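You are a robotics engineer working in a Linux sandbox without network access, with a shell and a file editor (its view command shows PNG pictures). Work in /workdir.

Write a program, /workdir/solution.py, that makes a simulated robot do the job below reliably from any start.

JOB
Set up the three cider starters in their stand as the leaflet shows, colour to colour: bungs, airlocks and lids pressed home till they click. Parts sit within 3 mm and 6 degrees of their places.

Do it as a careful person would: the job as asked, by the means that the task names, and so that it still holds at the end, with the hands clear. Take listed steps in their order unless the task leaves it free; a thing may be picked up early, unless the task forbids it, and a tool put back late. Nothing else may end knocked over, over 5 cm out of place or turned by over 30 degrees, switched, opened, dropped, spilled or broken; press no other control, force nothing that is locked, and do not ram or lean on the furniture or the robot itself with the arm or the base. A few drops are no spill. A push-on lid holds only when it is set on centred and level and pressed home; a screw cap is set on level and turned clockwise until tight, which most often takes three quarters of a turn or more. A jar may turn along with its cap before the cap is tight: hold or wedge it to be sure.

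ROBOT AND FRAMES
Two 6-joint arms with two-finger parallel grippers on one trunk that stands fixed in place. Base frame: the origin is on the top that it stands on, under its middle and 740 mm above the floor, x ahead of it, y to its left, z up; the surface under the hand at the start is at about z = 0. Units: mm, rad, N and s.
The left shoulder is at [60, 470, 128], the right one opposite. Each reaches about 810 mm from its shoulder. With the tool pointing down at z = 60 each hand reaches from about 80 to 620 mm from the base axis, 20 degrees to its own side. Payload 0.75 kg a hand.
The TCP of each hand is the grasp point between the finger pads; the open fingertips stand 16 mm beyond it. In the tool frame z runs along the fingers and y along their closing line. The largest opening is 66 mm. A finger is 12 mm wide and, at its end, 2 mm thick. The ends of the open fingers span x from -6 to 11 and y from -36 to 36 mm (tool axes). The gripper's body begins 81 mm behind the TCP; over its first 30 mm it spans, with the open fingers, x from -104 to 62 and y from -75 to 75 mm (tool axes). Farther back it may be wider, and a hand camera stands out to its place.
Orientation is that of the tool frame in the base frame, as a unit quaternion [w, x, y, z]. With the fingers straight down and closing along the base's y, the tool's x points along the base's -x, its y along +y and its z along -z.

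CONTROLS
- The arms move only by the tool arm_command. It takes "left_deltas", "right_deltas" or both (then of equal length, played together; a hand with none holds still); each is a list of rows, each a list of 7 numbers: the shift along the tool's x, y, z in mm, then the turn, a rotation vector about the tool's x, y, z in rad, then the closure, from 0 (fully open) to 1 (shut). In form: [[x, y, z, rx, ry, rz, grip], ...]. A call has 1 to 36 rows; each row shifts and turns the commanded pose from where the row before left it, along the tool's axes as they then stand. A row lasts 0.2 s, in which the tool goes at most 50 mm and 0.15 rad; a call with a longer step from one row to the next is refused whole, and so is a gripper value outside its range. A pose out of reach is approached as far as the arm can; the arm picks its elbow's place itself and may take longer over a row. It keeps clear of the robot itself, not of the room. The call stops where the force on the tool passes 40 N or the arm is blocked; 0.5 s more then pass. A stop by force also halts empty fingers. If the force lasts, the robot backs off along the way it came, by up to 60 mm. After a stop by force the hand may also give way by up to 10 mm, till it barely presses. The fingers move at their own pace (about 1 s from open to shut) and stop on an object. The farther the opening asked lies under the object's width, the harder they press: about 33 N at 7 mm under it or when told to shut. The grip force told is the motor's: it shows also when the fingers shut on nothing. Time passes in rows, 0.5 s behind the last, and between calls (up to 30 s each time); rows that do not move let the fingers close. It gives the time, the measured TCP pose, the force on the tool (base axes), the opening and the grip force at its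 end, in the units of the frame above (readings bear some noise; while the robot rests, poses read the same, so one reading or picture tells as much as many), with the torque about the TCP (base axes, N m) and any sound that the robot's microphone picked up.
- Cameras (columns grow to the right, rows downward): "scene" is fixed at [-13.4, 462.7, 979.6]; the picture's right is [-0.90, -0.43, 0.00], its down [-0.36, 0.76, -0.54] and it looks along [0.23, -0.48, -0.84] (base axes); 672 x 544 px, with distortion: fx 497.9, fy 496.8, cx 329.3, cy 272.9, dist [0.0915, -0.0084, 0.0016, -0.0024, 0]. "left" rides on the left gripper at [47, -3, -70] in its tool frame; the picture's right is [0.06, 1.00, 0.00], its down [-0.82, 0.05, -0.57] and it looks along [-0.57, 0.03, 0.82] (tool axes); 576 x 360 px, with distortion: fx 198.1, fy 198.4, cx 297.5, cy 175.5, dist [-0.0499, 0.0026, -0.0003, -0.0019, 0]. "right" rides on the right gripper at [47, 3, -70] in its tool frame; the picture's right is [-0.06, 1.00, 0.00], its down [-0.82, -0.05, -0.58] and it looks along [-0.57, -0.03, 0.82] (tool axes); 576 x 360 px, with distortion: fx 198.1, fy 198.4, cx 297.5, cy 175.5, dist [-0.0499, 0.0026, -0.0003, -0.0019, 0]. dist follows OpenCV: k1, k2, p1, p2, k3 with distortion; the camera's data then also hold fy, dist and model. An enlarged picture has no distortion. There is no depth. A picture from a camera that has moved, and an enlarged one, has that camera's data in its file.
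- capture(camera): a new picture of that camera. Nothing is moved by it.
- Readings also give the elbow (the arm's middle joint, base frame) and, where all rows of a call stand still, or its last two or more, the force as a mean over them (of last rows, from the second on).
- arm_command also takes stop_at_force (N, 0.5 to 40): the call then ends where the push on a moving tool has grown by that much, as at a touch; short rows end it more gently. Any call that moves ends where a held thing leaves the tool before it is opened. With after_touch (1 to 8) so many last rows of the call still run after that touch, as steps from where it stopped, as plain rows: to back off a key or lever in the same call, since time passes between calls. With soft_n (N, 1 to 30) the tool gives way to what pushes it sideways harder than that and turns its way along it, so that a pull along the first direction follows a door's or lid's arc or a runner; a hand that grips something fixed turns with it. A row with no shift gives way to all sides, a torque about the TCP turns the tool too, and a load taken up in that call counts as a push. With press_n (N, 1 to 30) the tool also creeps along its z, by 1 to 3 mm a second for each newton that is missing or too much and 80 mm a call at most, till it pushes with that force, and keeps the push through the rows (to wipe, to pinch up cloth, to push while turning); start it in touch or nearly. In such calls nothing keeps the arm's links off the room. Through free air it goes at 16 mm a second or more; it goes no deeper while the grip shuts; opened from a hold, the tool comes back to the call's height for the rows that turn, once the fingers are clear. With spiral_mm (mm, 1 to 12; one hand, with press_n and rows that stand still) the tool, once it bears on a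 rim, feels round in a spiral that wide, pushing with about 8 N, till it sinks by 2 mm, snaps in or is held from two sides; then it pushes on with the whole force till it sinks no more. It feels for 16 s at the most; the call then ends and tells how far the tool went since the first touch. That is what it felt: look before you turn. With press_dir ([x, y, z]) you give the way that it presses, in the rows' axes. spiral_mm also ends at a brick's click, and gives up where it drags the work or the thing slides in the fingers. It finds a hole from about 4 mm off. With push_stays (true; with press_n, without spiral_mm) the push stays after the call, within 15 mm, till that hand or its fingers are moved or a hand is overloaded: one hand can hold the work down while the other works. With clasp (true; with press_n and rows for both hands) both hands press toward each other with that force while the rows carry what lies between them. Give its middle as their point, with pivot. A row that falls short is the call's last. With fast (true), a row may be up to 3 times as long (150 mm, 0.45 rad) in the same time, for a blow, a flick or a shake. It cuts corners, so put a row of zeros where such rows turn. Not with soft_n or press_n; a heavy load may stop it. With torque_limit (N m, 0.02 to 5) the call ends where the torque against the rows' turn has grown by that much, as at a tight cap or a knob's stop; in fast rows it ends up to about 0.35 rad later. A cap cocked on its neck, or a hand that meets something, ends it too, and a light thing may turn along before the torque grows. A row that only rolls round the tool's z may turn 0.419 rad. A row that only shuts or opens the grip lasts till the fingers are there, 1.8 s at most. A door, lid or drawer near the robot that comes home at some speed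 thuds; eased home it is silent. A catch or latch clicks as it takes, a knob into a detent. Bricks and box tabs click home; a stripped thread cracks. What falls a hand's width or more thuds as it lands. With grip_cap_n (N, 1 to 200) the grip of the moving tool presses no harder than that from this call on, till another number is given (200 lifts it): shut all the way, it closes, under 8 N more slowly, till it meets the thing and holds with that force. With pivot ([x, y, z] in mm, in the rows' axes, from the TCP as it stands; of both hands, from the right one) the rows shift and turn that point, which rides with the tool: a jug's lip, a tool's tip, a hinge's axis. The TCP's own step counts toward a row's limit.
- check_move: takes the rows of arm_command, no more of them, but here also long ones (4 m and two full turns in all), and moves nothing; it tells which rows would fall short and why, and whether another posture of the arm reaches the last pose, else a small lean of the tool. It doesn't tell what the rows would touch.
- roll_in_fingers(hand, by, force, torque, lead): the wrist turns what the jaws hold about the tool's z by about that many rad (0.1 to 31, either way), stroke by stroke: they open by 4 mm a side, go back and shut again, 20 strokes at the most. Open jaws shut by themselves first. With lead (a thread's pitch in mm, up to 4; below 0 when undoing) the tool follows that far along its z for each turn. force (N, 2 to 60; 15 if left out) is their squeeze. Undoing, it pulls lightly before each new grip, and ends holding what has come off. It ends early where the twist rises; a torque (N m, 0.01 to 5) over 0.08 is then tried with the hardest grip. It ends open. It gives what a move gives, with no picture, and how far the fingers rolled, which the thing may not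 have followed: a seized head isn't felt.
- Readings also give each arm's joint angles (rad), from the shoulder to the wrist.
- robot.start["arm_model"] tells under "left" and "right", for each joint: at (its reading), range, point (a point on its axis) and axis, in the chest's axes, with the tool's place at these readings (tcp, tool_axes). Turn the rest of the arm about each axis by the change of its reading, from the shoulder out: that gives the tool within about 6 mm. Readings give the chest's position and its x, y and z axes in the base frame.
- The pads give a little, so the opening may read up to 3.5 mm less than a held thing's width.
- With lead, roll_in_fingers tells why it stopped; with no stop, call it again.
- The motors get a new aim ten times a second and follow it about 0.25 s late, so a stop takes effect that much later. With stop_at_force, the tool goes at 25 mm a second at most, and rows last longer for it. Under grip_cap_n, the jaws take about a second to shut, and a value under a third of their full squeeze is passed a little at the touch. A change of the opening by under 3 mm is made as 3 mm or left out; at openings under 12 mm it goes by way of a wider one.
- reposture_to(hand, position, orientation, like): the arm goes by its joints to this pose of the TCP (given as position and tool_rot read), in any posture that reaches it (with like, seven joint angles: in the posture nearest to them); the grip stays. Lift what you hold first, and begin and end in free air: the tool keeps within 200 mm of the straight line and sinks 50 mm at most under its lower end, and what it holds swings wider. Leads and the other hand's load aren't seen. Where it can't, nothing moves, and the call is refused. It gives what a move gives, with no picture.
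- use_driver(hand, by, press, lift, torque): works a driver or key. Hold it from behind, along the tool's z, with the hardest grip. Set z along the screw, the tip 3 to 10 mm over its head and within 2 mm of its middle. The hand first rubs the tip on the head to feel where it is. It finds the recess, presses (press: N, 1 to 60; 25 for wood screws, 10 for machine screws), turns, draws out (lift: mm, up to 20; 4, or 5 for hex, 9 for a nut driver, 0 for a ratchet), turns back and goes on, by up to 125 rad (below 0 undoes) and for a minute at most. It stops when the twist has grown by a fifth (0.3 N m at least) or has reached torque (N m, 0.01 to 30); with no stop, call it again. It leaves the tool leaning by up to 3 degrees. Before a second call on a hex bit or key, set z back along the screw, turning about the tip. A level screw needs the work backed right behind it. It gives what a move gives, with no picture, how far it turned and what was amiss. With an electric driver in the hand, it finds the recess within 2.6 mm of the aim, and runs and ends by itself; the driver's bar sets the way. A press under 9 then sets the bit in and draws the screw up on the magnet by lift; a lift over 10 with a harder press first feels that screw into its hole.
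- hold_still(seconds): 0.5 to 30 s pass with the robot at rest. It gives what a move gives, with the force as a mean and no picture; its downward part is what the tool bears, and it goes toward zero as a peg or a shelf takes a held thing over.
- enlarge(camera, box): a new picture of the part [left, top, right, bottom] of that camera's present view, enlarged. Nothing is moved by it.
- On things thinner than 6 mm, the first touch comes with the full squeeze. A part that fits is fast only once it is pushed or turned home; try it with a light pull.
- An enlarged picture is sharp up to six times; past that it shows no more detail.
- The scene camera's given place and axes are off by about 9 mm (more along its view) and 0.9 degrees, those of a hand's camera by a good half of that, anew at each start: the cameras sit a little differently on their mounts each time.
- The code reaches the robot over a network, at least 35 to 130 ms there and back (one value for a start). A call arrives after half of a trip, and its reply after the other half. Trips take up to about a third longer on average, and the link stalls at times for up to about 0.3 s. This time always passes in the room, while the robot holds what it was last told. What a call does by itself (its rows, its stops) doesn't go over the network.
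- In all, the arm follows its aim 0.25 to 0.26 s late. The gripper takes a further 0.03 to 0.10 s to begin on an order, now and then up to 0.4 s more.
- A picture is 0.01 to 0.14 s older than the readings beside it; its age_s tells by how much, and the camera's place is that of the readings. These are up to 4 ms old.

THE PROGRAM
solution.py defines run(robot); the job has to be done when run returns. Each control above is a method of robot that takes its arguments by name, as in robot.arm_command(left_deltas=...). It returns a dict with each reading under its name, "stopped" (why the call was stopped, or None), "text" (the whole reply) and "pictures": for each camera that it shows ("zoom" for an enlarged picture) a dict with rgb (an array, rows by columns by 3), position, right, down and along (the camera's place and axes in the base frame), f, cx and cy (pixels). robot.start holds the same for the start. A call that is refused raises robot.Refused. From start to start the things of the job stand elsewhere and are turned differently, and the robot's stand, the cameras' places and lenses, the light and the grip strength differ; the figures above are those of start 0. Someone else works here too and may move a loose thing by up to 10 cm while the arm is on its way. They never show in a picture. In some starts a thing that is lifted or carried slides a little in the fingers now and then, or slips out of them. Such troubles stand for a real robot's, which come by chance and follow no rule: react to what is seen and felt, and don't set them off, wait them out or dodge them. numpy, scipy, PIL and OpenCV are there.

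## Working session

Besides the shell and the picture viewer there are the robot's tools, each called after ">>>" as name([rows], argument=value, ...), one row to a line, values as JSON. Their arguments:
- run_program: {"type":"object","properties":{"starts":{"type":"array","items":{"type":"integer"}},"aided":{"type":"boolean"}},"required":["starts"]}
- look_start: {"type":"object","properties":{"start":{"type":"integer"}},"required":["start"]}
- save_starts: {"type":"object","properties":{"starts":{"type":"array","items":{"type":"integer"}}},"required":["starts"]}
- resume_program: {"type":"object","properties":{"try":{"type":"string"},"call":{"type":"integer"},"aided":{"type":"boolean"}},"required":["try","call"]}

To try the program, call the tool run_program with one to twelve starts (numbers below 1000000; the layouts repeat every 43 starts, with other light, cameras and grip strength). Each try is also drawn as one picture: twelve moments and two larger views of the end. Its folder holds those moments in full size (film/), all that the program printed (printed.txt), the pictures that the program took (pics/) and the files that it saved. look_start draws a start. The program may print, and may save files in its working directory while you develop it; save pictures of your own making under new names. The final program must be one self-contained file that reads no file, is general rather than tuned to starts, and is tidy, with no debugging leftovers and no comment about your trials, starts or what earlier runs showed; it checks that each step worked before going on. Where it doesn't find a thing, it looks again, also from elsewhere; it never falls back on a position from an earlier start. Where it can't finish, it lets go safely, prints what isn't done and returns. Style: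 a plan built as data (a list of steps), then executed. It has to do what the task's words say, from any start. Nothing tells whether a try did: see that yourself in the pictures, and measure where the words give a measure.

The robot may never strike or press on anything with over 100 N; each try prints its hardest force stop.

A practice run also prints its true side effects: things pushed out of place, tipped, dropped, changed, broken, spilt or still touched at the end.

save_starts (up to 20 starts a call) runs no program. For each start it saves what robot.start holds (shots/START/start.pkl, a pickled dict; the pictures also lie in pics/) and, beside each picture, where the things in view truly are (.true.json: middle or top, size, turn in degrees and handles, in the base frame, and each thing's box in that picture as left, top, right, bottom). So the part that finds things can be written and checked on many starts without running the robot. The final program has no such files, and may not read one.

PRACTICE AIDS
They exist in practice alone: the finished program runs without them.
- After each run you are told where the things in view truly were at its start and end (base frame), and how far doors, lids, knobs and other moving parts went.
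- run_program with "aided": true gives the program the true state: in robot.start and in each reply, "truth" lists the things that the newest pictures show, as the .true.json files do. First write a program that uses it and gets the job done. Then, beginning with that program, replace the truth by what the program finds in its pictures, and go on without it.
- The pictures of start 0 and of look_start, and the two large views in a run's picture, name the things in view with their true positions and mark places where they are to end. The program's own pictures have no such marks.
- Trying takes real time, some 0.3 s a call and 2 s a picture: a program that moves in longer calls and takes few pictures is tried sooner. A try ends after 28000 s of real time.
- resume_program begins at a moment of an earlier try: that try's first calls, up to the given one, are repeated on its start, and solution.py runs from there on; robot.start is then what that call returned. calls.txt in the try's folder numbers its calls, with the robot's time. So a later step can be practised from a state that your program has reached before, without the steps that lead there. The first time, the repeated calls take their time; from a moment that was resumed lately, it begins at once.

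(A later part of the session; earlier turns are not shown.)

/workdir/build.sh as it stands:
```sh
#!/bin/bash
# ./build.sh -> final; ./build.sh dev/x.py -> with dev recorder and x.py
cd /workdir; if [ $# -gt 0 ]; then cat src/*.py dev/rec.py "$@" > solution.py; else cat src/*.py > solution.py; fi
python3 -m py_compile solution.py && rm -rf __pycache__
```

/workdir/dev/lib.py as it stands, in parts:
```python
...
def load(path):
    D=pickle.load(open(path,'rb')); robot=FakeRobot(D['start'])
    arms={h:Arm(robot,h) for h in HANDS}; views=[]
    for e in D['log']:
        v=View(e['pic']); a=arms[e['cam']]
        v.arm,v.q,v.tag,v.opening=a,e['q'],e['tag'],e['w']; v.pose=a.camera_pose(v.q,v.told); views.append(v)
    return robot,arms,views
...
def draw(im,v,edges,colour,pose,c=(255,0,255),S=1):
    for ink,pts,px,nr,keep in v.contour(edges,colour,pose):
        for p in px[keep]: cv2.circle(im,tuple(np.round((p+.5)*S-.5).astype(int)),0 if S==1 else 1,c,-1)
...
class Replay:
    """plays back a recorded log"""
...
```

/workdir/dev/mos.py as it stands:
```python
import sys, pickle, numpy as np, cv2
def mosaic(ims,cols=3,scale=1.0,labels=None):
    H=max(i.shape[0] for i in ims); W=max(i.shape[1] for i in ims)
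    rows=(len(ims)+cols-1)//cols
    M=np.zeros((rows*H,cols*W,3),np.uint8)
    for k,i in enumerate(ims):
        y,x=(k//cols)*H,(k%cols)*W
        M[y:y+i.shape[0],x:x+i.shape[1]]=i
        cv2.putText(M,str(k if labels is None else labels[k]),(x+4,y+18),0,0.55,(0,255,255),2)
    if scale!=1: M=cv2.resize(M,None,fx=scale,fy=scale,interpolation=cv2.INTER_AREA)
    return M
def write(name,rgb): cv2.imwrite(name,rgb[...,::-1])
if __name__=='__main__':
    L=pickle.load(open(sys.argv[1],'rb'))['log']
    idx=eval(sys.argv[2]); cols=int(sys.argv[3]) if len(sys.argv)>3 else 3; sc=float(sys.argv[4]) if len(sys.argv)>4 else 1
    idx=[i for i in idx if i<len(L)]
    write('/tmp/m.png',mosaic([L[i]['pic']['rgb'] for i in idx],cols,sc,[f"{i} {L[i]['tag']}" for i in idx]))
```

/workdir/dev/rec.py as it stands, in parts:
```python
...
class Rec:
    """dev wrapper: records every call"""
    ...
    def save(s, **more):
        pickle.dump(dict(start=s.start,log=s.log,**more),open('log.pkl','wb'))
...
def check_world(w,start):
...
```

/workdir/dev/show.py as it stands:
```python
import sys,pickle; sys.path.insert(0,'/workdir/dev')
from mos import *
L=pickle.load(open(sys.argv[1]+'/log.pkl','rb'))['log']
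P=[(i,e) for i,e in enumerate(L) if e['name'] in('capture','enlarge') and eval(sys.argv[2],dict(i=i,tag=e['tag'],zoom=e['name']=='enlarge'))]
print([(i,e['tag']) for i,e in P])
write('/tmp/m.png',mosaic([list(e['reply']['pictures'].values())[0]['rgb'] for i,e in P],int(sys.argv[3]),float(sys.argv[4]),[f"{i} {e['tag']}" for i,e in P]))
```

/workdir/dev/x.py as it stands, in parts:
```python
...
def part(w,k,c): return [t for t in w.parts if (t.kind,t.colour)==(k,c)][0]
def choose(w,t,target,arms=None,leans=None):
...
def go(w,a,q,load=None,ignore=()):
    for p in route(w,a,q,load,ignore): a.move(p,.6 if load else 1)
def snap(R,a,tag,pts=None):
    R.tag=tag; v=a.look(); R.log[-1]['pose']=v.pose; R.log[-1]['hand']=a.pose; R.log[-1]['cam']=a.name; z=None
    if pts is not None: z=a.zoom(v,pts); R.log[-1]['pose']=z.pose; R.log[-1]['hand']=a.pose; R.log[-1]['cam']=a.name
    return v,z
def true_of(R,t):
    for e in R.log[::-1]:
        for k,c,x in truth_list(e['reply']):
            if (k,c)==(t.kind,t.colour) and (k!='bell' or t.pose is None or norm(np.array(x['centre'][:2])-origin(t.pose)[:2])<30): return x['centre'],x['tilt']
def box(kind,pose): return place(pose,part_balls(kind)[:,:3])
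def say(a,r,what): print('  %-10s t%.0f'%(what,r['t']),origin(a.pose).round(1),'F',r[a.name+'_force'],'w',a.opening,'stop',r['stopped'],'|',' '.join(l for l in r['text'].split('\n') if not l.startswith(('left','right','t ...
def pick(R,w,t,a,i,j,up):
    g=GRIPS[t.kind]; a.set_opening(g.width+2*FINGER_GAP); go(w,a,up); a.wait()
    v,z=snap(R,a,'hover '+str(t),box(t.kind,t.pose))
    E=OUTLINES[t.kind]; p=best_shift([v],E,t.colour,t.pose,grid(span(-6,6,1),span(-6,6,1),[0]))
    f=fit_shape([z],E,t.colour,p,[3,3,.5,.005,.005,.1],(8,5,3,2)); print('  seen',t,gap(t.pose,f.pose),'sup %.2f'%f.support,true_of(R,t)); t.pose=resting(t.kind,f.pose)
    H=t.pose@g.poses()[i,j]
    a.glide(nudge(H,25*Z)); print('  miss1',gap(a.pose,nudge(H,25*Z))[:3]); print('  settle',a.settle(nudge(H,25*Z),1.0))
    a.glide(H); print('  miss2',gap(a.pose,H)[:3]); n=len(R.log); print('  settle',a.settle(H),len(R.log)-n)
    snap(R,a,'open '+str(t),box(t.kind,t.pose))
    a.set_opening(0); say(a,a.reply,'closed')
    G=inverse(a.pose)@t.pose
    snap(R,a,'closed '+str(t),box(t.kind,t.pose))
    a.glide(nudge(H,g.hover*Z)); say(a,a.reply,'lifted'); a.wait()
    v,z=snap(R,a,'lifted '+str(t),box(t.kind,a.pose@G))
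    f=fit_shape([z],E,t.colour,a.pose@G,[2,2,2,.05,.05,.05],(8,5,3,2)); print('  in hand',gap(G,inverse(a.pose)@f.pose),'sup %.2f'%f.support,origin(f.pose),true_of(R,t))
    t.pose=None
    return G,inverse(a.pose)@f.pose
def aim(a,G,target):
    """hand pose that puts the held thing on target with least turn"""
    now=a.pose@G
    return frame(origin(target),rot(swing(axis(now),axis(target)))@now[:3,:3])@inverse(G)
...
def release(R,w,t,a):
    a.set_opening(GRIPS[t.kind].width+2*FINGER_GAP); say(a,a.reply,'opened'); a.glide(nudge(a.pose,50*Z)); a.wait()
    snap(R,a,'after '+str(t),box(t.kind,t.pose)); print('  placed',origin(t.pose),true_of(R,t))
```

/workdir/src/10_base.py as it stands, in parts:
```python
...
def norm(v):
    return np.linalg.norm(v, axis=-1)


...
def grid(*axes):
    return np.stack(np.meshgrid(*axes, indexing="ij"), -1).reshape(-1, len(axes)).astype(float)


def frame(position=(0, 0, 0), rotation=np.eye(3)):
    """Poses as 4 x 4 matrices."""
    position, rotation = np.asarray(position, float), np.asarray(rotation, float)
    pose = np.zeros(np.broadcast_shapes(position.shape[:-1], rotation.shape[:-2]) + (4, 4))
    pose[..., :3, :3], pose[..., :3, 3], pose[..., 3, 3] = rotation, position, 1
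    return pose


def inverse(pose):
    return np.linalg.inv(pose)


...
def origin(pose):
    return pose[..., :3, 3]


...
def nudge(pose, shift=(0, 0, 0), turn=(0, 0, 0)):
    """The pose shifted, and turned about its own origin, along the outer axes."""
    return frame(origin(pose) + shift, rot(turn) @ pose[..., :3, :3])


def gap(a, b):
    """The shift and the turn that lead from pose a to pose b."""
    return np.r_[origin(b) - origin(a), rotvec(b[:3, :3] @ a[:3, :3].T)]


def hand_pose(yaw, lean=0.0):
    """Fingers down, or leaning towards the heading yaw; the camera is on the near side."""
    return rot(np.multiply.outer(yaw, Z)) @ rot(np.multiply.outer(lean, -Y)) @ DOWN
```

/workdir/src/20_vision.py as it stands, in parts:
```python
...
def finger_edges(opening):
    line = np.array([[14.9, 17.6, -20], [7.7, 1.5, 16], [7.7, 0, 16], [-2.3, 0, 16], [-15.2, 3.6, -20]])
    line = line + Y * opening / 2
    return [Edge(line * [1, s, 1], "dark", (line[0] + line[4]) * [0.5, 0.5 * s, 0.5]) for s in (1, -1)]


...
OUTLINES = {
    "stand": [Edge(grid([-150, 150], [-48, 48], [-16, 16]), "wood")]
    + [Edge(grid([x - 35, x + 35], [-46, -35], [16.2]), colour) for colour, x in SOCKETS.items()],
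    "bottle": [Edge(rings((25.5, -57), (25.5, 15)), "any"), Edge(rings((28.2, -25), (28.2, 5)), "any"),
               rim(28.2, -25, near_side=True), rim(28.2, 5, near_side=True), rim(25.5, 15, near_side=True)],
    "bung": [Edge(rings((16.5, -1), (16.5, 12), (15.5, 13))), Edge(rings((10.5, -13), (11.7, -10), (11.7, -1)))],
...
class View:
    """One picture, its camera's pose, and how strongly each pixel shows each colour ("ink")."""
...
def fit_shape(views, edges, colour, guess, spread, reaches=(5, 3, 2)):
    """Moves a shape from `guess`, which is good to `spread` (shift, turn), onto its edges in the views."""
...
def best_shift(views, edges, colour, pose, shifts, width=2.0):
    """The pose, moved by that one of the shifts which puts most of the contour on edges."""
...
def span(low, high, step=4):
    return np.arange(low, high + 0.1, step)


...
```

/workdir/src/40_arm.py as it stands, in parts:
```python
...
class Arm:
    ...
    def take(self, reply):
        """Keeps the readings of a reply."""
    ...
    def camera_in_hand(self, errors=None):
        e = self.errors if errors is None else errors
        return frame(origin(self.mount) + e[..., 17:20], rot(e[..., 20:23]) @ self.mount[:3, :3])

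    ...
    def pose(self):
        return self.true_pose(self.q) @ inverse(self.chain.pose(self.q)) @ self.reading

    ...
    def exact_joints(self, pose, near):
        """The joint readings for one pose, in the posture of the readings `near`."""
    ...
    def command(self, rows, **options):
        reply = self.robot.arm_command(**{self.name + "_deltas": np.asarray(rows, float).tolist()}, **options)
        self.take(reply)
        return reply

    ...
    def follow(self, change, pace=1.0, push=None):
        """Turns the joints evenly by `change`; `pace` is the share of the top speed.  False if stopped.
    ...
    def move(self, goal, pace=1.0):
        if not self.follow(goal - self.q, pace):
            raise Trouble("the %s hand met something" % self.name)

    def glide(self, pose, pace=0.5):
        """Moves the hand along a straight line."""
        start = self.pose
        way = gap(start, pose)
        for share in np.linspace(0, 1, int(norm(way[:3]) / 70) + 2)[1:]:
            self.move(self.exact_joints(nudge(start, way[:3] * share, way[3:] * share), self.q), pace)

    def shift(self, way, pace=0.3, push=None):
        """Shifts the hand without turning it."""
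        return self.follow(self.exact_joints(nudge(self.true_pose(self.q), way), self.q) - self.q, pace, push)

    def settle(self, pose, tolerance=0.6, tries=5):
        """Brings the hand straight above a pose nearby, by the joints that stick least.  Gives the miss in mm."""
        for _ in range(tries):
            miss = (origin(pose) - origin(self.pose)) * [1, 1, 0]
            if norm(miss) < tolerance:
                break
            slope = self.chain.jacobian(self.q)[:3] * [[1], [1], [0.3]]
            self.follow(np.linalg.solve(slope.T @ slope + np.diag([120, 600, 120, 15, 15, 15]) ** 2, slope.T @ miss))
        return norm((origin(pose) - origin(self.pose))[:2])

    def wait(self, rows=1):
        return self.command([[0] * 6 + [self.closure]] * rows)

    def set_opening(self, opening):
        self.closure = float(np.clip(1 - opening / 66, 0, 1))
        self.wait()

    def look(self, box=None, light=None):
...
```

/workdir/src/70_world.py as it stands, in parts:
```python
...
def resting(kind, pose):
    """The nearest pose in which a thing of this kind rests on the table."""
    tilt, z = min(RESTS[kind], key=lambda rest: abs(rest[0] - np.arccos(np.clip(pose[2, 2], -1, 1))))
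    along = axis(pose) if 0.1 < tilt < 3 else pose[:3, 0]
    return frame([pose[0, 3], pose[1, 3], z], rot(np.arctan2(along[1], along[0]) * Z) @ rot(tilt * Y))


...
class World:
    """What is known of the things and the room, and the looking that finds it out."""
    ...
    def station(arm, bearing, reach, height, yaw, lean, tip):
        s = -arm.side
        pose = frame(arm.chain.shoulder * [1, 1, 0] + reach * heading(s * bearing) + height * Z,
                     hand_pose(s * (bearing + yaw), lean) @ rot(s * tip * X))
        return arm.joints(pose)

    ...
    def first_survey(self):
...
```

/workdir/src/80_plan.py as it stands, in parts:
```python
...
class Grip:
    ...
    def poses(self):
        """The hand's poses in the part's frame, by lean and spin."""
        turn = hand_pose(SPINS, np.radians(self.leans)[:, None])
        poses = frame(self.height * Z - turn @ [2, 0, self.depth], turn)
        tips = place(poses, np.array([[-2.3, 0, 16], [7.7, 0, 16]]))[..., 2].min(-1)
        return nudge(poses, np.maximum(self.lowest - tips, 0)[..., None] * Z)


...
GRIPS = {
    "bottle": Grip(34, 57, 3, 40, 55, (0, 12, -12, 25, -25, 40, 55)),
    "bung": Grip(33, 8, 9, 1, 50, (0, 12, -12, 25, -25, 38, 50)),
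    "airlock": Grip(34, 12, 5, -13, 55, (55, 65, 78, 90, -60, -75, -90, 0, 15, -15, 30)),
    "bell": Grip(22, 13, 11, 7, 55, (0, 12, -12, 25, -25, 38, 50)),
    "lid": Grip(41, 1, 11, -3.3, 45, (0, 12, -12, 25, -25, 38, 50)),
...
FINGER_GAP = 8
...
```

```bash
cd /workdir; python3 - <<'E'
s=open('src/40_arm.py').read()
i=s.index('    def settle('); j=s.index('    def wait(')
s=s[:i]+'''    def descend(self, pose, heights):
        """Comes straight down towards a pose by way of these heights, and makes up for each miss."""
        self.glide(nudge(pose, heights[0] * Z))
        for height in heights[1:]:
            self.move(self.exact_joints(nudge(pose, height * Z), self.q), 0.3)
        for _ in range(4):
            miss = origin(pose) + heights[-1] * Z - origin(self.pose)
            if norm(miss[:2]) < 1.0 and abs(miss[2]) < 1.5:
                break
            self.shift(miss * 0.8)

'''+s[j:]
s=s.replace('''    def wait(self, rows=1):
        return self.command([[0] * 6 + [self.closure]] * rows)

    def set_opening(self, opening):
        self.closure = float(np.clip(1 - opening / 66, 0, 1))
        self.wait()
''','''    def wait(self, **options):
        return self.command([[0] * 6 + [self.closure]], **options)

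    def set_opening(self, opening, squeeze=200):
        self.closure = float(np.clip(1 - opening / 66, 0, 1))
        self.wait(grip_cap_n=squeeze)
''')
open('src/40_arm.py','w').write(s)
s=open('dev/x.py').read()
i=s.index('def pick('); j=s.index('def aim(')
s=s[:i]+'''def pick(R,w,t,a,i,j,up,squeeze):
    g=GRIPS[t.kind]; a.set_opening(g.width+2*FINGER_GAP); go(w,a,up); a.wait()
    v,z=snap(R,a,'hover '+str(t),box(t.kind,t.pose))
    E=OUTLINES[t.kind]; p=best_shift([v],E,t.colour,t.pose,grid(span(-6,6,1),span(-6,6,1),[0]))
    f=fit_shape([z],E,t.colour,p,[3,3,.5,.005,.005,.1],(8,5,3,2)); print('  seen',t,gap(t.pose,f.pose),'sup %.2f'%f.support,true_of(R,t)); t.pose=resting(t.kind,f.pose)
    H=t.pose@g.poses()[i,j]
    a.descend(H,(25,8,0)); print('  miss',gap(a.pose,H))
    a.set_opening(0,squeeze); a.wait(); say(a,a.reply,'closed'); print(a.reply[a.name+'_finger_force'])
    G=inverse(a.pose)@t.pose; G[1,3]=0
    a.glide(nudge(H,g.hover*Z)); say(a,a.reply,'lifted'); a.wait()
    v,z=snap(R,a,'lifted '+str(t),box(t.kind,a.pose@G)); R.log[-1]['G']=G
    f=fit_shape([z],E,t.colour,a.pose@G,[2,2,2,.05,.05,.05],(8,5,3,2)); print('  in hand',gap(G,inverse(a.pose)@f.pose),'sup %.2f'%f.support,origin(f.pose),origin(a.pose@G),true_of(R,t))
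    t.pose=None
    return G
def push(R,a,t,H,forces):
    for f in forces:
        ok=a.follow(a.exact_joints(H,a.q)-a.q,.5,-Z*f); say(a,a.reply,'push %d'%f); snap(R,a,'push %d'%f); print('     ',gap(H,a.pose),true_of(R,t))
        if 'heard' in a.reply or not ok: break
    a.follow(np.zeros(6),.5,0*Z); say(a,a.reply,'relaxed')
def resume(robot,path):
    D=pickle.load(open(path+'/log.pkl','rb')); now=robot.start
    class Rp:
        start=D['start']; i=0; Refused=Exception
        def __getattr__(s,name):
            def f(**k):
                s.i+=1; return D['log'][s.i-1]['reply']
            return f
    w=World(Rp()); w.first_survey(); check_world(w,D['start'])
    R=Rec(robot); R.start=D['start']
    for a in w.arms: a.robot=R; a.take(now); a.closure=1-a.opening/66; a.lead*=0
    return R,w
'''+s[j:]
s=s.replace("a.glide(nudge(a.pose,50*Z))","a.glide(nudge(a.pose,50*Z))")
open('dev/x.py','w').write(s)
E
cat > dev/e10.py <<'E'
def run(robot):
    R,w=resume(robot,'/workdir/runs/013_start6')
    try:
        bottle=part(w,'bottle','red'); bung=part(w,'bung','red'); bottle.pose=frame([241.5,21,69]); bung.pose=frame([241.5,21,132])
        a=w.arms[1]; a.set_opening(18)
        v,z=snap(R,a,'bung',box('bung',bung.pose)); f=fit_shape([z],OUTLINES['bung'][:1],'red',bung.pose,[3,3,.3,.005,.005,.1],(12,8,5,3,2)); print(gap(bung.pose,f.pose),f.support); bung.pose=frame(origin(f.pose)*[1,1,0]+131*Z)
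        H=frame(origin(bung.pose)+29*Z-hand_pose(1.3)@[2.7,0,0],hand_pose(1.3)); a.descend(H,(15,4))
        push(R,a,bung,nudge(H,-1*Z),(0,6,10,14,18,22,26,30)); a.glide(nudge(H,50*Z))
        t=part(w,'airlock','red'); seat=nudge(bung.pose,26*Z)
        a0=a; a,i,j,u1,u2=choose(w,t,seat)
        if a is not a0: go(w,a0,w.station(a0,*w.PARK))
        G=pick(R,w,t,a,i,j,u1,200)
        go(w,a,u2,('airlock',G)); a.wait(); snap(R,a,'over bung',box('airlock',a.pose@G)); print(origin(a.pose@G),true_of(R,t))
        H=aim(a,G,seat); a.descend(H,(38,30,24)); snap(R,a,'near bung',np.r_[box('bung',bung.pose),origin(a.pose@G)[None]]); print(origin(a.pose@G),origin(bung.pose),true_of(R,t),true_of(R,bung))
        for k in range(4):
            a.shift(-7*Z,push=0*Z); say(a,a.reply,'down'); snap(R,a,'down'); print(origin(a.pose@G),true_of(R,t))
        push(R,a,t,nudge(H,-1*Z),(3,6,10,14,18,22,26,30))
        t.pose=seat; release(R,w,t,a); airlock=t
        t=min((p for p in w.parts if p.kind=='bell'),key=lambda p:p.pose[0,3]); seat=nudge(airlock.pose,30*Z)
        a0=a; a,i,j,u1,u2=choose(w,t,seat)
        if a is not a0: go(w,a0,w.station(a0,*w.PARK))
        go(w,a,u2); a.wait(); snap(R,a,'empty cup',box('airlock',airlock.pose))
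        a.glide(nudge(a.pose,-25*a.pose[:3,0]-15*Z)); a.wait(); v,z=snap(R,a,'empty cup',box('airlock',airlock.pose))
        f=fit_shape([z],OUTLINES['airlock'][:1],'red',airlock.pose,[3,3,.5,.02,.02,.1],(12,8,5,3,2)); print('cup',gap(airlock.pose,f.pose),f.support)
        G=pick(R,w,t,a,i,j,u1,10)
        go(w,a,u2,('bell',G)); a.wait(); snap(R,a,'over cup',box('airlock',airlock.pose))
        H=aim(a,G,seat); a.descend(H,(38,30,24)); snap(R,a,'near cup'); print(origin(a.pose@G),true_of(R,airlock))
        for k in range(4):
            a.shift(-6*Z,push=0*Z); say(a,a.reply,'down'); snap(R,a,'down'); t.pose=a.pose@G; print(origin(a.pose@G),true_of(R,t))
        a.set_opening(27); say(a,a.reply,'opened'); a.glide(nudge(a.pose,40*Z)); a.wait(); snap(R,a,'bell in',box('airlock',airlock.pose)); print(true_of(R,t)); t.pose=None
        t=part(w,'lid','red'); seat=nudge(airlock.pose,33*Z)
        a0=a; a,i,j,u1,u2=choose(w,t,seat)
        if a is not a0: go(w,a0,w.station(a0,*w.PARK))
        G=pick(R,w,t,a,i,j,u1,12)
        go(w,a,u2,('lid',G)); a.wait(); snap(R,a,'over cup',box('airlock',airlock.pose))
        H=aim(a,G,seat); a.descend(H,(25,16,10)); snap(R,a,'near cup',box('lid',a.pose@G)); print(origin(a.pose@G),true_of(R,t),true_of(R,airlock))
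        for k in range(3):
            a.shift(-5*Z,push=0*Z); say(a,a.reply,'down'); snap(R,a,'down'); print(origin(a.pose@G),true_of(R,t))
        a.follow(np.zeros(6)); t.pose=a.pose@G; release(R,w,t,a); a.set_opening(20)
        Rh=a.pose[:3,:3]; H=frame(origin(t.pose)+21.5*Z-Rh@[2.7,0,0],Rh); a.descend(H,(15,4))
        push(R,a,t,nudge(H,-1*Z),(0,4,8,12,16,20,25,30)); a.glide(nudge(H,50*Z)); a.wait(); snap(R,a,'end',box('airlock',airlock.pose))
    finally: R.save()
E
./build.sh dev/x.py dev/e10.py
```

```text
(no output)
```

>>> resume_program(try="013_start6", call=165, aided=true)

```text
start 6: the program ran to its end; ended at 341 s after 163 calls; force stops 0; side effects: none; picture: runs/017_start6/film.png
truly, at the start (base frame, mm): bottle stand middle [329.0, 21.0, 16.0], turned 177.0 degrees; yellow starter bottle middle [382.0, 321.0, 61.0], turned 145.0 degrees; float bell middle [492.0, -284.0, 17.0], turned -53.0 degrees; green starter bottle middle [95.0, 321.0, 61.0], turned -167.0 degrees; float bell middle [206.0, -206.0, 17.0], turned 150.0 degrees; red starter bottle middle [292.0, 432.0, 61.0], turned -15.0 degrees; float bell middle [181.0, -252.0, 17.0], turned -84.0 degrees; yellow bung middle [418.0, 470.0, 13.0], turned 113.0 degrees; yellow airlock middle [314.0, -192.0, 17.0], turned -110.0 degrees; yellow airlock lid middle [33.0, -182.0, 6.0], turned -73.0 degrees; green bung middle [187.0, 305.0, 13.0], turned 34.0 degrees; green airlock middle [393.0, -113.0, 17.0], turned -84.0 degrees; green airlock lid middle [475.0, -109.0, 6.0], turned -77.0 degrees; red bung middle [181.0, -82.0, 13.0], turned 133.0 degrees; red airlock middle [314.0, -495.0, 17.0], turned 59.0 degrees; red airlock lid middle [264.0,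 -285.0, 6.0], turned -36.0 degrees
truly, at the end (base frame, mm): bottle stand middle [329.0, 21.0, 16.0], turned 176.0 degrees; yellow starter bottle middle [382.0, 321.0, 61.0], turned 145.0 degrees; float bell middle [492.0, -284.0, 17.0], turned -53.0 degrees; green starter bottle middle [95.0, 321.0, 61.0], turned -167.0 degrees; red starter bottle middle [233.0, 23.0, 69.0], turned -81.0 degrees; yellow bung middle [418.0, 470.0, 13.0], turned 113.0 degrees; yellow airlock middle [314.0, -192.0, 17.0], turned -110.0 degrees; yellow airlock lid middle [33.0, -182.0, 6.0], turned -73.0 degrees; green bung middle [187.0, 305.0, 13.0], turned 34.0 degrees; green airlock middle [393.0, -113.0, 17.0], turned -84.0 degrees; green airlock lid middle [475.0, -109.0, 6.0], turned -77.0 degrees; red bung middle [233.0, 23.0, 131.0], turned 56.0 degrees; red airlock middle [233.0, 23.0, 157.0], turned -77.0 degrees; red airlock lid middle [233.0, 23.0, 189.0], turned -2.0 degrees; leaflet middle [631.0, -38.0, 133.0], turned -89.0 degrees; airlock holder middle [390.0, -300.0, 13.0], turned -90.0 degrees
([234.0, 24.0, 206.0], 1)
  down       t287 [242.8  22.8 225.5] F [5.1, 15.3, 6.0] w 20.6 stop None | 
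[243.52  24.68 201.04] ([234.0, 24.0, 203.0], 1)
  down       t288 [243.1  23.1 222.2] F [5.3, 16.1, 5.8] w 20.6 stop None | 
[243.74  25.03 197.73] ([235.0, 25.0, 199.0], 1)
  opened     t290 [242.9  23.2 222. ] F [2.7, 5.0, 3.1] w 26.6 stop None | 
([234.0, 25.0, 165.0], 0)
choice red lid 0.5212693744544693 right 12 [ 0.75 -0.22  2.41 -0.04  0.76  0.06] [ 1.23  0.5   0.8  -0.01  1.65 -0.08]
  seen red lid [ 1.15  0.75  1.25 -0.01  0.01 -0.02] sup 0.89 ([264.0, -285.0, 6.0], 0)
  miss [-0.52 -0.17 -0.38 -0.   -0.    0.  ]
  closed     t305 [ 268.6 -286.    19.2] F [-2.5, -3.6, 7.0] w 39.6 stop None | 
9.7
  lifted     t307 [ 270.5 -286.9   64. ] F [-0.2, 1.6, -7.0] w 39.6 stop None | 
  in hand [-0.76  0.85 -1.99 -0.02  0.   -0.05] sup 0.78 [ 270.68 -285.61   52.66] [ 270.94 -286.48   50.56] ([265.0, -285.0, 51.0], 0)
[240.82  22.62 199.9 ] ([232.0, 24.0, 202.0], 0) ([233.0, 24.0, 157.0], 0)
  down       t319 [241.2  23.  211.5] F [5.4, 16.4, 4.7] w 39.6 stop None | 
[241.38  23.43 197.81] ([233.0, 25.0, 199.0], 0)
  down       t320 [242.2  23.4 207.8] F [5.3, 17.1, 6.3] w 39.6 stop None | 
[242.36  23.92 194.12] ([233.0, 25.0, 196.0], 0)
  down       t320 [242.5  24.3 207.3] F [6.2, 15.8, 7.6] w 39.6 stop None | 
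[242.7   24.88 193.65] ([234.0, 26.0, 195.0], 2)
  opened     t322 [242.9  25.  207.9] F [3.3, 10.8, 2.8] w 56.6 stop None | 
  placed [242.94  25.32 193.77] ([234.0, 26.0, 192.0], 15)
  push 0     t332 [243.7  27.1 216.4] F [6.3, 17.0, 6.5] w 19.7 stop None | 
      [ 0.07 -0.75  1.53  0.   -0.   -0.  ] ([234.0, 25.0, 193.0], 14)
  push 4     t333 [243.5  26.3 213.4] F [-1.4, -2.8, 4.0] w 19.7 stop None | 
      [-0.11 -1.57 -1.42  0.    0.01 -0.  ] ([233.0, 24.0, 190.0], 0)
  push 8     t334 [243.4  26.3 213.1] F [-3.9, -12.0, 3.3] w 19.7 stop None | 
      [-0.22 -1.57 -1.76 -0.01  0.01  0.  ] ([233.0, 23.0, 190.0], 0)
  push 12    t335 [243.   26.  213.1] F [-3.1, -10.1, 6.0] w 19.7 stop None | 
      [-0.64 -1.86 -1.8  -0.01  0.    0.  ] ([233.0, 23.0, 190.0], 0)
  push 16    t336 [242.8  26.2 212.9] F [4.9, 8.6, 24.1] w 19.7 stop None | 
      [-0.84 -1.66 -1.91 -0.01  0.    0.  ] ([233.0, 23.0, 190.0], 0)
  push 20    t337 [242.9  25.4 212. ] F [4.7, 6.4, 22.6] w 19.7 stop None | heard: snap
      [-0.73 -2.47 -2.88 -0.01  0.01  0.  ] ([233.0, 23.0, 189.0], 0)
  relaxed    t338 [242.9  25.4 212. ] F [4.2, 11.6, 11.5] w 19.7 stop None |
```

```bash
cd /workdir; cat runs/017_start6/printed.txt | cut -c1-190
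```

```text
gauge [-7.1  0.2] 0.49 err [1.  1.8 0.5 1.3 0.9 0.6 0.5 0.5 0.9 0.7 0.7 0.5 0.3 0.6 0.7 0.4]  [] walls [ 744.  720. -728.] holder [ 392. -304.] leaflet [544. -44.]
[-0.61  2.04  0.36 -0.    0.    0.18] 0.688
  push 0     t207 [241.8  25.9 161.5] F [7.9, 19.7, 6.3] w 17.8 stop None | 
      [ 0.14  0.31  2.47  0.01 -0.01 -0.  ] ([233.0, 23.0, 132.0], 0)
  push 6     t208 [241.1  26.5 161.1] F [-4.7, -13.5, 2.4] w 17.8 stop None | 
      [-0.54  0.81  2.07  0.   -0.   -0.  ] ([233.0, 24.0, 132.0], 0)
  push 10    t209 [241.1  26.6 160.9] F [3.8, 11.3, 21.8] w 17.8 stop None | 
      [-0.54  0.92  1.91  0.01  0.   -0.  ] ([233.0, 24.0, 132.0], 0)
  push 14    t210 [241.   26.1 160.2] F [-1.3, -1.0, 17.7] w 17.8 stop None | heard: snap
      [-0.66  0.5   1.19  0.01 -0.   -0.  ] ([233.0, 23.0, 131.0], 0)
  relaxed    t211 [241.2  26.  160.2] F [0.1, 0.6, 5.6] w 17.8 stop None | 
choice red airlock 0.6705999592139639 right 55 [ 0.28  0.12  2.1  -0.46  1.42 -0.59] [ 1.    0.17  1.63  0.93  0.88 -1.33]
  seen red airlock [ 0.6   1.67  1.01 -0.01  0.   -0.01] sup 0.98 ([314.0, -495.0, 17.0], 90)
  miss [ 0.73 -0.38 -0.45  0.    0.   -0.  ]
  closed     t226 [ 325.1 -483.    19.3] F [-0.2, 1.2, 6.7] w 32.4 stop None | 
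33.0
  lifted     t227 [ 326.2 -485.5   74.7] F [0.8, 0.2, -6.1] w 32.4 stop None | 
  in hand [ 0.72  1.35 -1.12 -0.03  0.   -0.02] sup 0.97 [ 317.03 -498.64   74.11] [ 318.15 -499.39   72.78] ([314.0, -497.0, 73.0], 90)
[239.68  22.03 208.88] ([231.0, 22.0, 208.0], 1)
[241.02  22.39 179.92] [240.89  23.04 131.  ] ([233.0, 22.0, 179.0], 0) ([233.0, 24.0, 131.0], 0)
  down       t240 [241.9  20.8 191.1] F [0.9, 1.7, 5.2] w 32.4 stop None | 
[241.34  23.02 174.92] ([233.0, 23.0, 174.0], 0)
  down       t241 [242.1  21.7 185.5] F [-0.4, 0.3, 4.5] w 32.4 stop None | 
[241.6   23.99 169.31] ([233.0, 24.0, 168.0], 0)
  down       t242 [243.4  23.9 178.2] F [-1.6, -0.4, 4.2] w 32.4 stop None | 
[242.91  26.27 162.05] ([235.0, 26.0, 161.0], 1)
  down       t243 [243.8  24.9 177.2] F [0.1, -1.1, 9.3] w 32.4 stop None | 
[243.26  27.45 161.12] ([236.0, 28.0, 160.0], 1)
  push 3     t244 [240.3  20.  175.9] F [6.5, 10.2, 3.3] w 32.4 stop None | 
      [-1.06 -0.79  3.7   0.01 -0.02  0.01] ([232.0, 22.0, 159.0], 2)
  push 6     t245 [240.7  19.6 175.4] F [-5.5, -3.7, 11.0] w 32.4 stop None | 
      [-0.68 -1.25  3.22 -0.   -0.03  0.01] ([233.0, 21.0, 158.0], 2)
  push 10    t246 [240.7  18.3 174.2] F [0.9, 6.0, 22.0] w 32.4 stop None | heard: snap
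      [-0.68 -2.5   2.05 -0.01 -0.04  0.02] ([233.0, 20.0, 158.0], 2)
  relaxed    t247 [240.7  18.5 174.2] F [-2.1, -0.8, 3.2] w 32.4 stop None | 
  opened     t248 [240.7  18.4 173.7] F [1.2, 1.7, 2.4] w 50.4 stop None | 
  placed [240.89  23.04 157.  ] ([233.0, 24.0, 157.0], 0)
choice bell 1.7376181846652412 right 12 [ 1.06 -0.38  2.43 -0.03  0.9  -0.02] [ 1.23  0.53  0.68 -0.01  1.74 -0.08]
cup [-0.06 -0.92  0.7  -0.04  0.01 -0.01] 0.75
  seen bell [ 0.52  2.21 -0.85  0.01 -0.01  0.01] sup 0.98 ([181.0, -252.0, 17.0], 0)
  miss [ 0.71 -0.13 -0.35  0.    0.   -0.  ]
  closed     t271 [ 185.8 -252.6   41.5] F [4.9, 5.5, 0.5] w 20.6 stop None | 
8.1
  lifted     t272 [ 185.8 -252.6   95.2] F [1.0, 1.4, -6.6] w 20.6 stop None | 
  in hand [-0.09  1.17 -0.54  0.   -0.03 -0.02] sup 0.95 [ 185.62 -250.47   71.68] [ 186.66 -251.01   71.14] ([180.0, -251.0, 72.0], 0)
[241.73  22.69 211.95] ([233.0, 24.0, 157.0], 0)
  down       t285 [242.4  21.7 231.9] F [6.2, 15.5, 5.5] w 20.6 stop None | 
[243.05  23.5  207.42] ([234.0, 23.0, 209.0], 1)
  down       t286 [242.6  22.2 228.9] F [4.2, 14.9, 5.0] w 20.6 stop None | 
[243.25  24.1  204.44] ([234.0, 24.0, 206.0], 1)
  down       t287 [242.8  22.8 225.5] F [5.1, 15.3, 6.0] w 20.6 stop None | 
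[243.52  24.68 201.04] ([234.0, 24.0, 203.0], 1)
  down       t288 [243.1  23.1 222.2] F [5.3, 16.1, 5.8] w 20.6 stop None | 
[243.74  25.03 197.73] ([235.0, 25.0, 199.0], 1)
  opened     t290 [242.9  23.2 222. ] F [2.7, 5.0, 3.1] w 26.6 stop None | 
([234.0, 25.0, 165.0], 0)
choice red lid 0.5212693744544693 right 12 [ 0.75 -0.22  2.41 -0.04  0.76  0.06] [ 1.23  0.5   0.8  -0.01  1.65 -0.08]
  seen red lid [ 1.15  0.75  1.25 -0.01  0.01 -0.02] sup 0.89 ([264.0, -285.0, 6.0], 0)
  miss [-0.52 -0.17 -0.38 -0.   -0.    0.  ]
  closed     t305 [ 268.6 -286.    19.2] F [-2.5, -3.6, 7.0] w 39.6 stop None | 
9.7
  lifted     t307 [ 270.5 -286.9   64. ] F [-0.2, 1.6, -7.0] w 39.6 stop None | 
  in hand [-0.76  0.85 -1.99 -0.02  0.   -0.05] sup 0.78 [ 270.68 -285.61   52.66] [ 270.94 -286.48   50.56] ([265.0, -285.0, 51.0], 0)
[240.82  22.62 199.9 ] ([232.0, 24.0, 202.0], 0) ([233.0, 24.0, 157.0], 0)
  down       t319 [241.2  23.  211.5] F [5.4, 16.4, 4.7] w 39.6 stop None | 
[241.38  23.43 197.81] ([233.0, 25.0, 199.0], 0)
  down       t320 [242.2  23.4 207.8] F [5.3, 17.1, 6.3] w 39.6 stop None | 
[242.36  23.92 194.12] ([233.0, 25.0, 196.0], 0)
  down       t320 [242.5  24.3 207.3] F [6.2, 15.8, 7.6] w 39.6 stop None | 
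[242.7   24.88 193.65] ([234.0, 26.0, 195.0], 2)
  opened     t322 [242.9  25.  207.9] F [3.3, 10.8, 2.8] w 56.6 stop None | 
  placed [242.94  25.32 193.77] ([234.0, 26.0, 192.0], 15)
  push 0     t332 [243.7  27.1 216.4] F [6.3, 17.0, 6.5] w 19.7 stop None | 
      [ 0.07 -0.75  1.53  0.   -0.   -0.  ] ([234.0, 25.0, 193.0], 14)
  push 4     t333 [243.5  26.3 213.4] F [-1.4, -2.8, 4.0] w 19.7 stop None | 
      [-0.11 -1.57 -1.42  0.    0.01 -0.  ] ([233.0, 24.0, 190.0], 0)
  push 8     t334 [243.4  26.3 213.1] F [-3.9, -12.0, 3.3] w 19.7 stop None | 
      [-0.22 -1.57 -1.76 -0.01  0.01  0.  ] ([233.0, 23.0, 190.0], 0)
  push 12    t335 [243.   26.  213.1] F [-3.1, -10.1, 6.0] w 19.7 stop None | 
      [-0.64 -1.86 -1.8  -0.01  0.    0.  ] ([233.0, 23.0, 190.0], 0)
  push 16    t336 [242.8  26.2 212.9] F [4.9, 8.6, 24.1] w 19.7 stop None | 
      [-0.84 -1.66 -1.91 -0.01  0.    0.  ] ([233.0, 23.0, 190.0], 0)
  push 20    t337 [242.9  25.4 212. ] F [4.7, 6.4, 22.6] w 19.7 stop None | heard: snap
      [-0.73 -2.47 -2.88 -0.01  0.01  0.  ] ([233.0, 23.0, 189.0], 0)
  relaxed    t338 [242.9  25.4 212. ] F [4.2, 11.6, 11.5] w 19.7 stop None | 
```

```bash
cd /workdir; python3 dev/show.py runs/017_start6 "zoom" 4 0.6
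```

```text
[(2, 'bung'), (20, 'hover red airlock'), (29, 'lifted red airlock'), (33, 'over bung'), (38, 'near bung'), (58, 'after red airlock'), (62, 'empty cup'), (66, 'empty cup'), (71, 'hover bell'), (81, 'lifted bell'), (85, 'over cup'), (103, 'bell in'), (108, 'hover red lid'), (117, 'lifted red lid'), (121, 'over cup'), (126, 'near cup'), (138, 'after red lid'), (162, 'end')]
```

View /tmp/m.png

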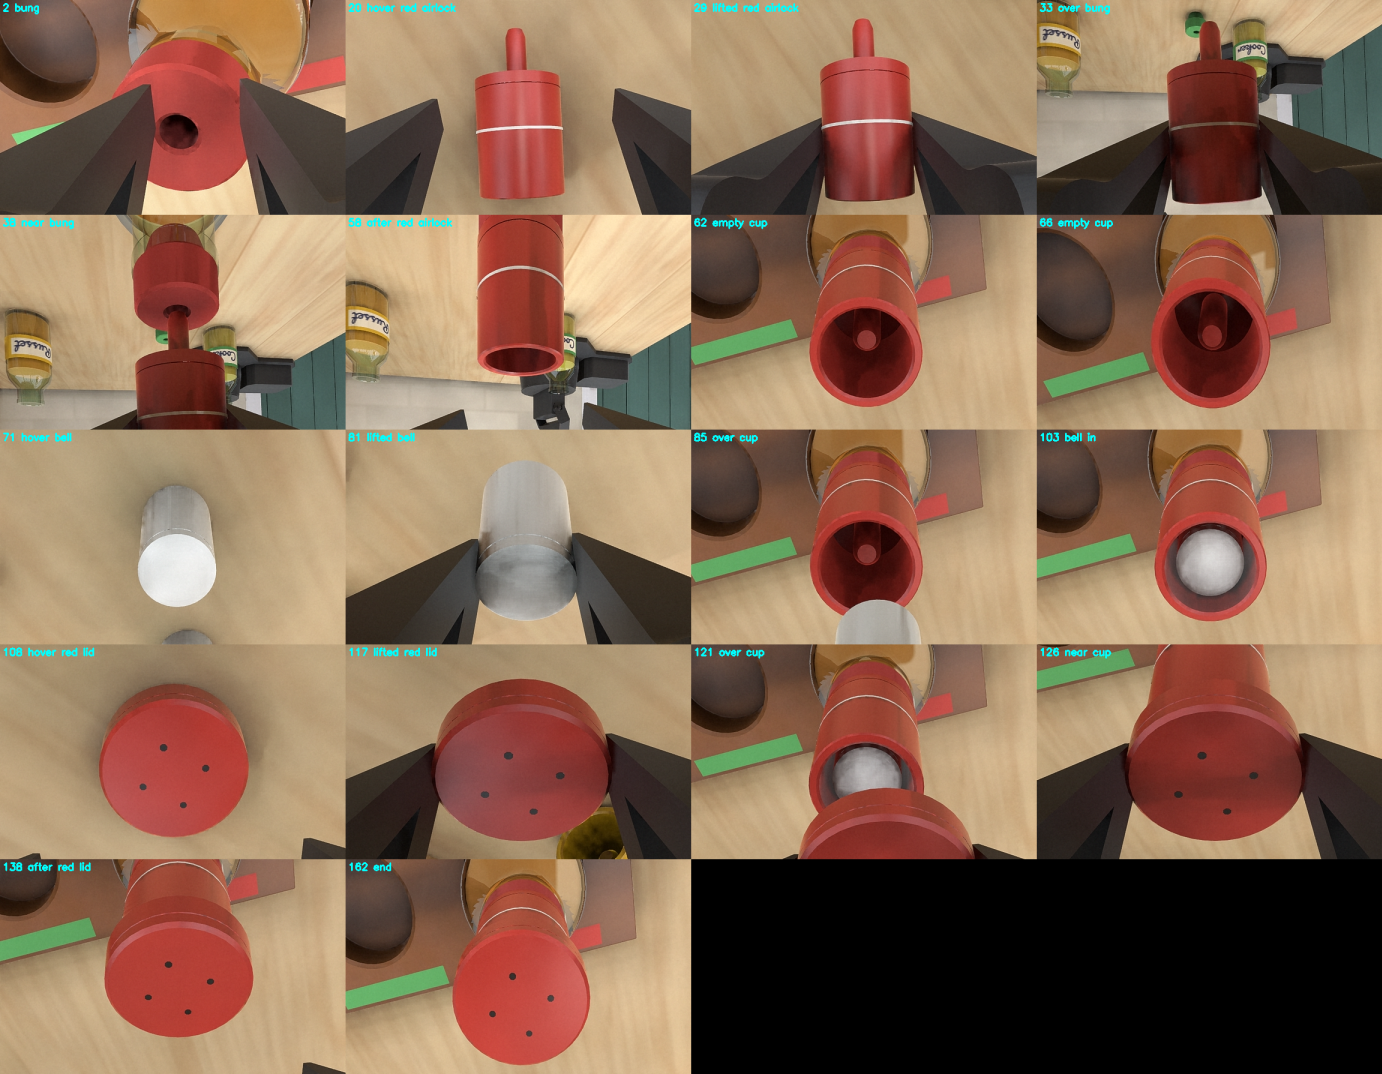

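```bash
cd /workdir && cat >> dev/lib.py <<'E'
def logview(L,i,light=None):
    e=L[i]
    if e['name']=='enlarge' and light is None:
        k=max(k for k in range(i) if L[k]['name']=='capture'); light=View(list(L[k]['reply']['pictures'].values())[0]).light
    v=View(list(e['reply']['pictures'].values())[0],light); v.pose=e['pose']; return v
E
cat > /tmp/a.py <<'E'
exec(open('/workdir/dev/lib.py').read())
L=pickle.load(open('/workdir/runs/017_start6/log.pkl','rb'))['log']
L3=pickle.load(open('/workdir/runs/013_start6/log.pkl','rb'))['log']
ims=[]
for i,k,c in ((29,'airlock','red'),(81,'bell','white'),(117,'lid','red')):
    v=logview(L,i); P=L[i]['hand']@L[i]['G']
    f=fit_shape([v],OUTLINES[k],c,P,[2,2,2,.05,.05,.05],(8,5,3,2))
    im=cv2.resize(v.rgb,None,fx=1.3,fy=1.3,interpolation=cv2.INTER_CUBIC); draw(im,v,OUTLINES[k],c,f.pose,(0,255,255),1.3); ims.append(im)
    v.pose=inverse(L[i]['hand'])@v.pose
    print(k,v.focal,gap(L[i]['G'],inverse(L[i]['hand'])@f.pose))
    w=[e for e in L[:i] if e['name']=='arm_command'][-1]['reply']['right_gripper_width']
    draw(im,v,finger_edges(w),c,frame(),(255,0,255),1.3)
print([(i,e['tag']) for i,e in enumerate(L3) if e['name']=='enlarge'][-12:])
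for i in (133,138,147): ims.append(cv2.resize(logview(L3,i).rgb,None,fx=1.3,fy=1.3,interpolation=cv2.INTER_CUBIC))
write('/tmp/m.png',mosaic(ims,2,1))
E
python3 /tmp/a.py
```

```text
airlock [422.3 422.3] [ 0.72  1.35 -1.12 -0.03  0.   -0.02]
bell [803.4 803.4] [-0.09  1.17 -0.54  0.   -0.03 -0.02]
lid [744.3 744.3] [-0.76  0.85 -1.99 -0.02  0.   -0.05]
[(77, 'closed red bottle'), (81, 'lifted red bottle'), (86, 'over socket'), (95, 'near socket'), (110, 'after red bottle'), (116, 'hover red bung'), (126, 'open red bung'), (129, 'closed red bung'), (133, 'lifted red bung'), (138, 'over bottle'), (147, 'near bottle'), (166, 'after red bung')]
```

View /tmp/m.png

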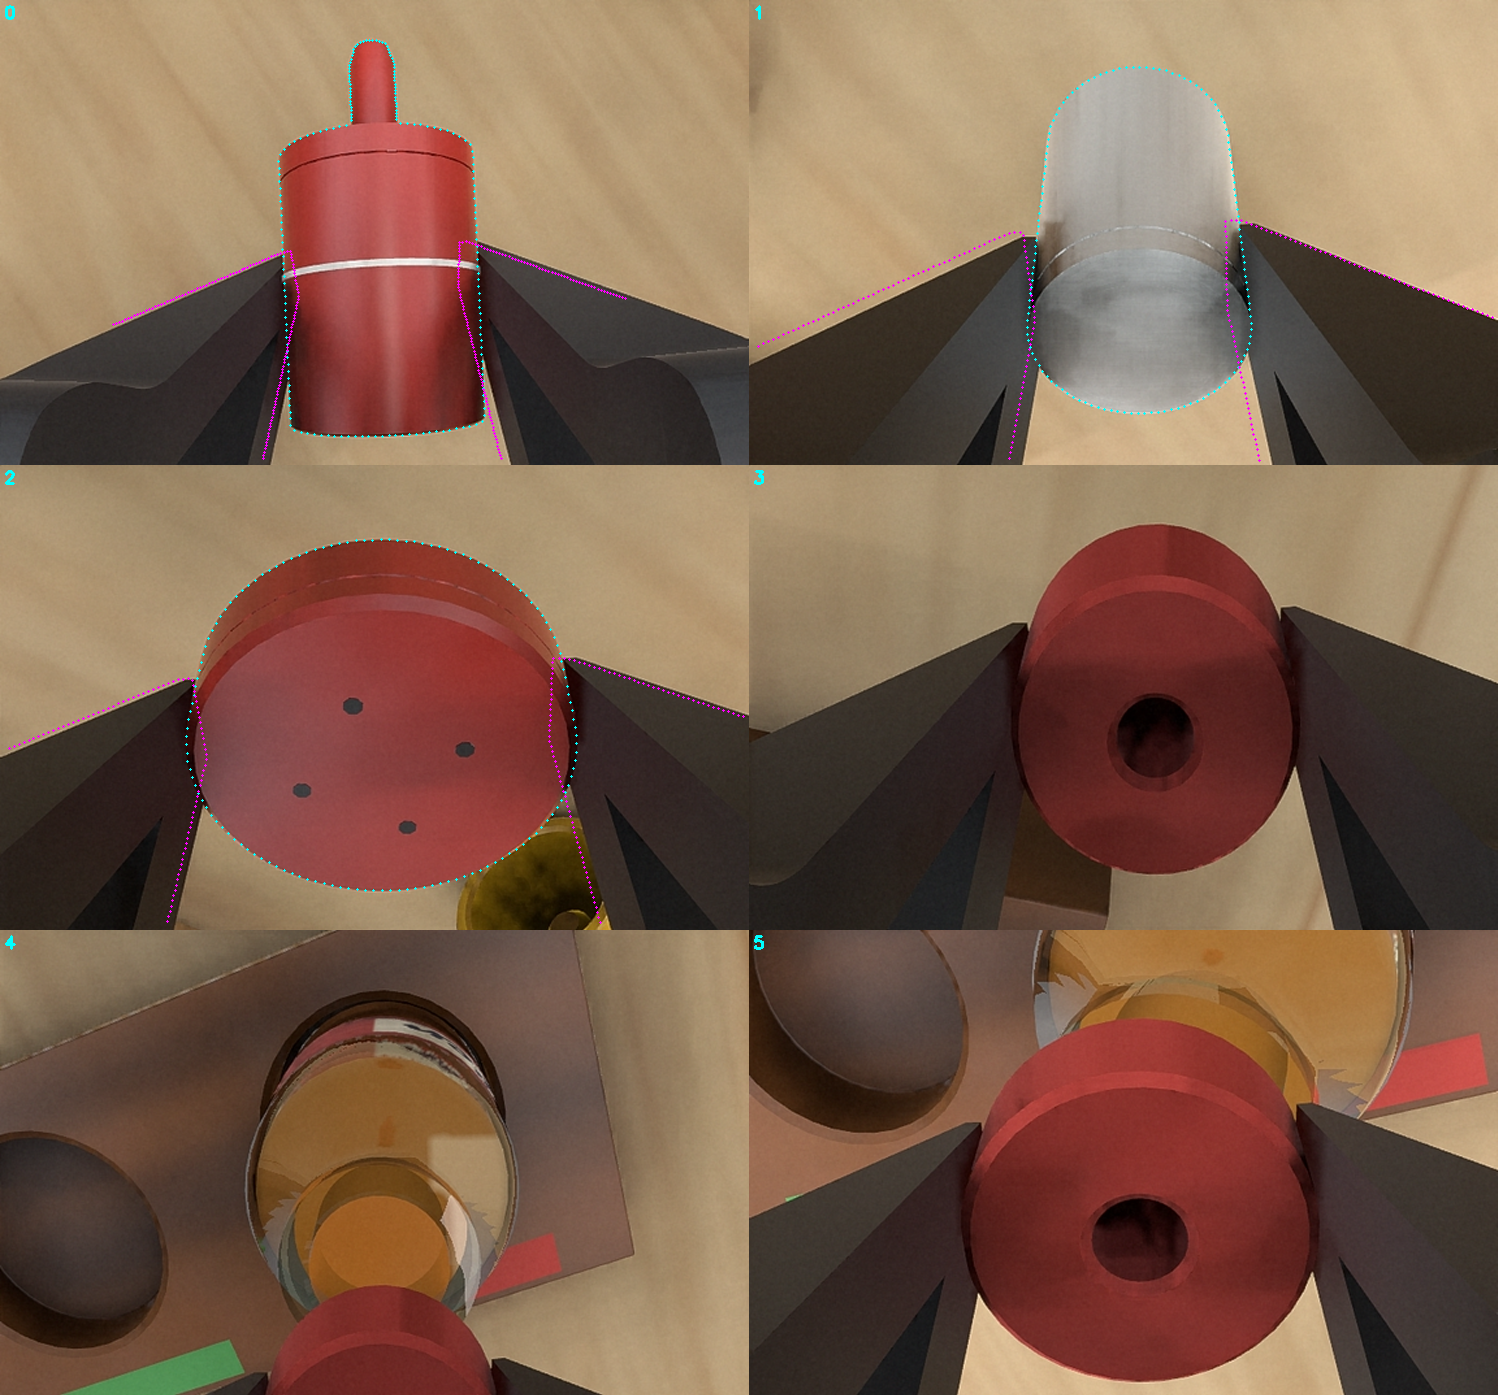

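```bash
cd /workdir && cat > /tmp/a.py <<'E'
exec(open('/workdir/dev/lib.py').read())
np.set_printoptions(precision=3)
for run in ('013_start6','012_start3'):
    w=World(Replay('/workdir/runs/'+run)); w.first_survey()
    for s in w.sightings:
        if s.in_hand: print(s.arm.name,'err %.2f'%s.error,gap(s.arm.camera_in_hand()@s.seen,frame()))
    for a in w.arms: print(a.errors[17:])
for run,I in (('017_start6',(19,28,70,80,107,116,137,161)),):
  L=pickle.load(open('/workdir/runs/%s/log.pkl'%run,'rb'))['log']
  for i in I:
    v=logview(L,i); v.pose=inverse(L[i]['hand'])@v.pose
    w=[e for e in L[:i] if e['name']=='arm_command'][-1]['reply']['right_gripper_width']
    f=fit_shape([v],finger_edges(w),None,frame(),[3,3,.3,.001,.001,.001],(5,3,2)); print(L[i]['tag'],w,gap(frame(),f.pose)[:3],f.support)
E
python3 /tmp/a.py
```

```text
left err 0.49 [-0.204 -0.032  0.176 -0.001 -0.003  0.001]
left err 0.55 [-0.205 -0.08   0.191 -0.002 -0.003 -0.   ]
right err 0.76 [-0.311 -0.118  0.218  0.003 -0.004  0.002]
right err 0.72 [-0.296 -0.122  0.191  0.002 -0.003  0.001]
[ 3.172  1.233 -5.663 -0.014  0.002 -0.003]
[  5.955   1.656 -14.562   0.006   0.002   0.003]
left err 0.98 [-0.14  -0.192  0.052 -0.001 -0.007 -0.004]
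left err 0.93 [-0.127 -0.198  0.104 -0.001 -0.006 -0.003]
right err 0.61 [ 0.034 -0.124 -0.037  0.004 -0.003  0.002]
right err 0.63 [ 0.047 -0.124 -0.099  0.004 -0.003  0.001]
[ 3.219 -3.033  3.412 -0.007 -0.    -0.009]
[ 7.246  0.925 -7.299 -0.001 -0.001  0.004]
hover red airlock 49.9 [-0.295  0.942  0.164] 1.0
lifted red airlock 32.4 [ 0.2    1.369 -0.006] 0.6470588235294118
hover bell 38.4 [ 0.066  1.185 -0.048] 1.0
lifted bell 20.6 [-0.312  0.965 -0.01 ] 0.9122807017543859
hover red lid 56.6 [ 0.449  0.755 -0.157] 1.0
lifted red lid 39.6 [ 0.127  0.68  -0.098] 0.8016528925619835
after red lid 56.6 [-0.278  1.252 -0.123] 0.9921875
end 19.7 [-0.466  1.381 -0.023] 0.9912280701754386
```

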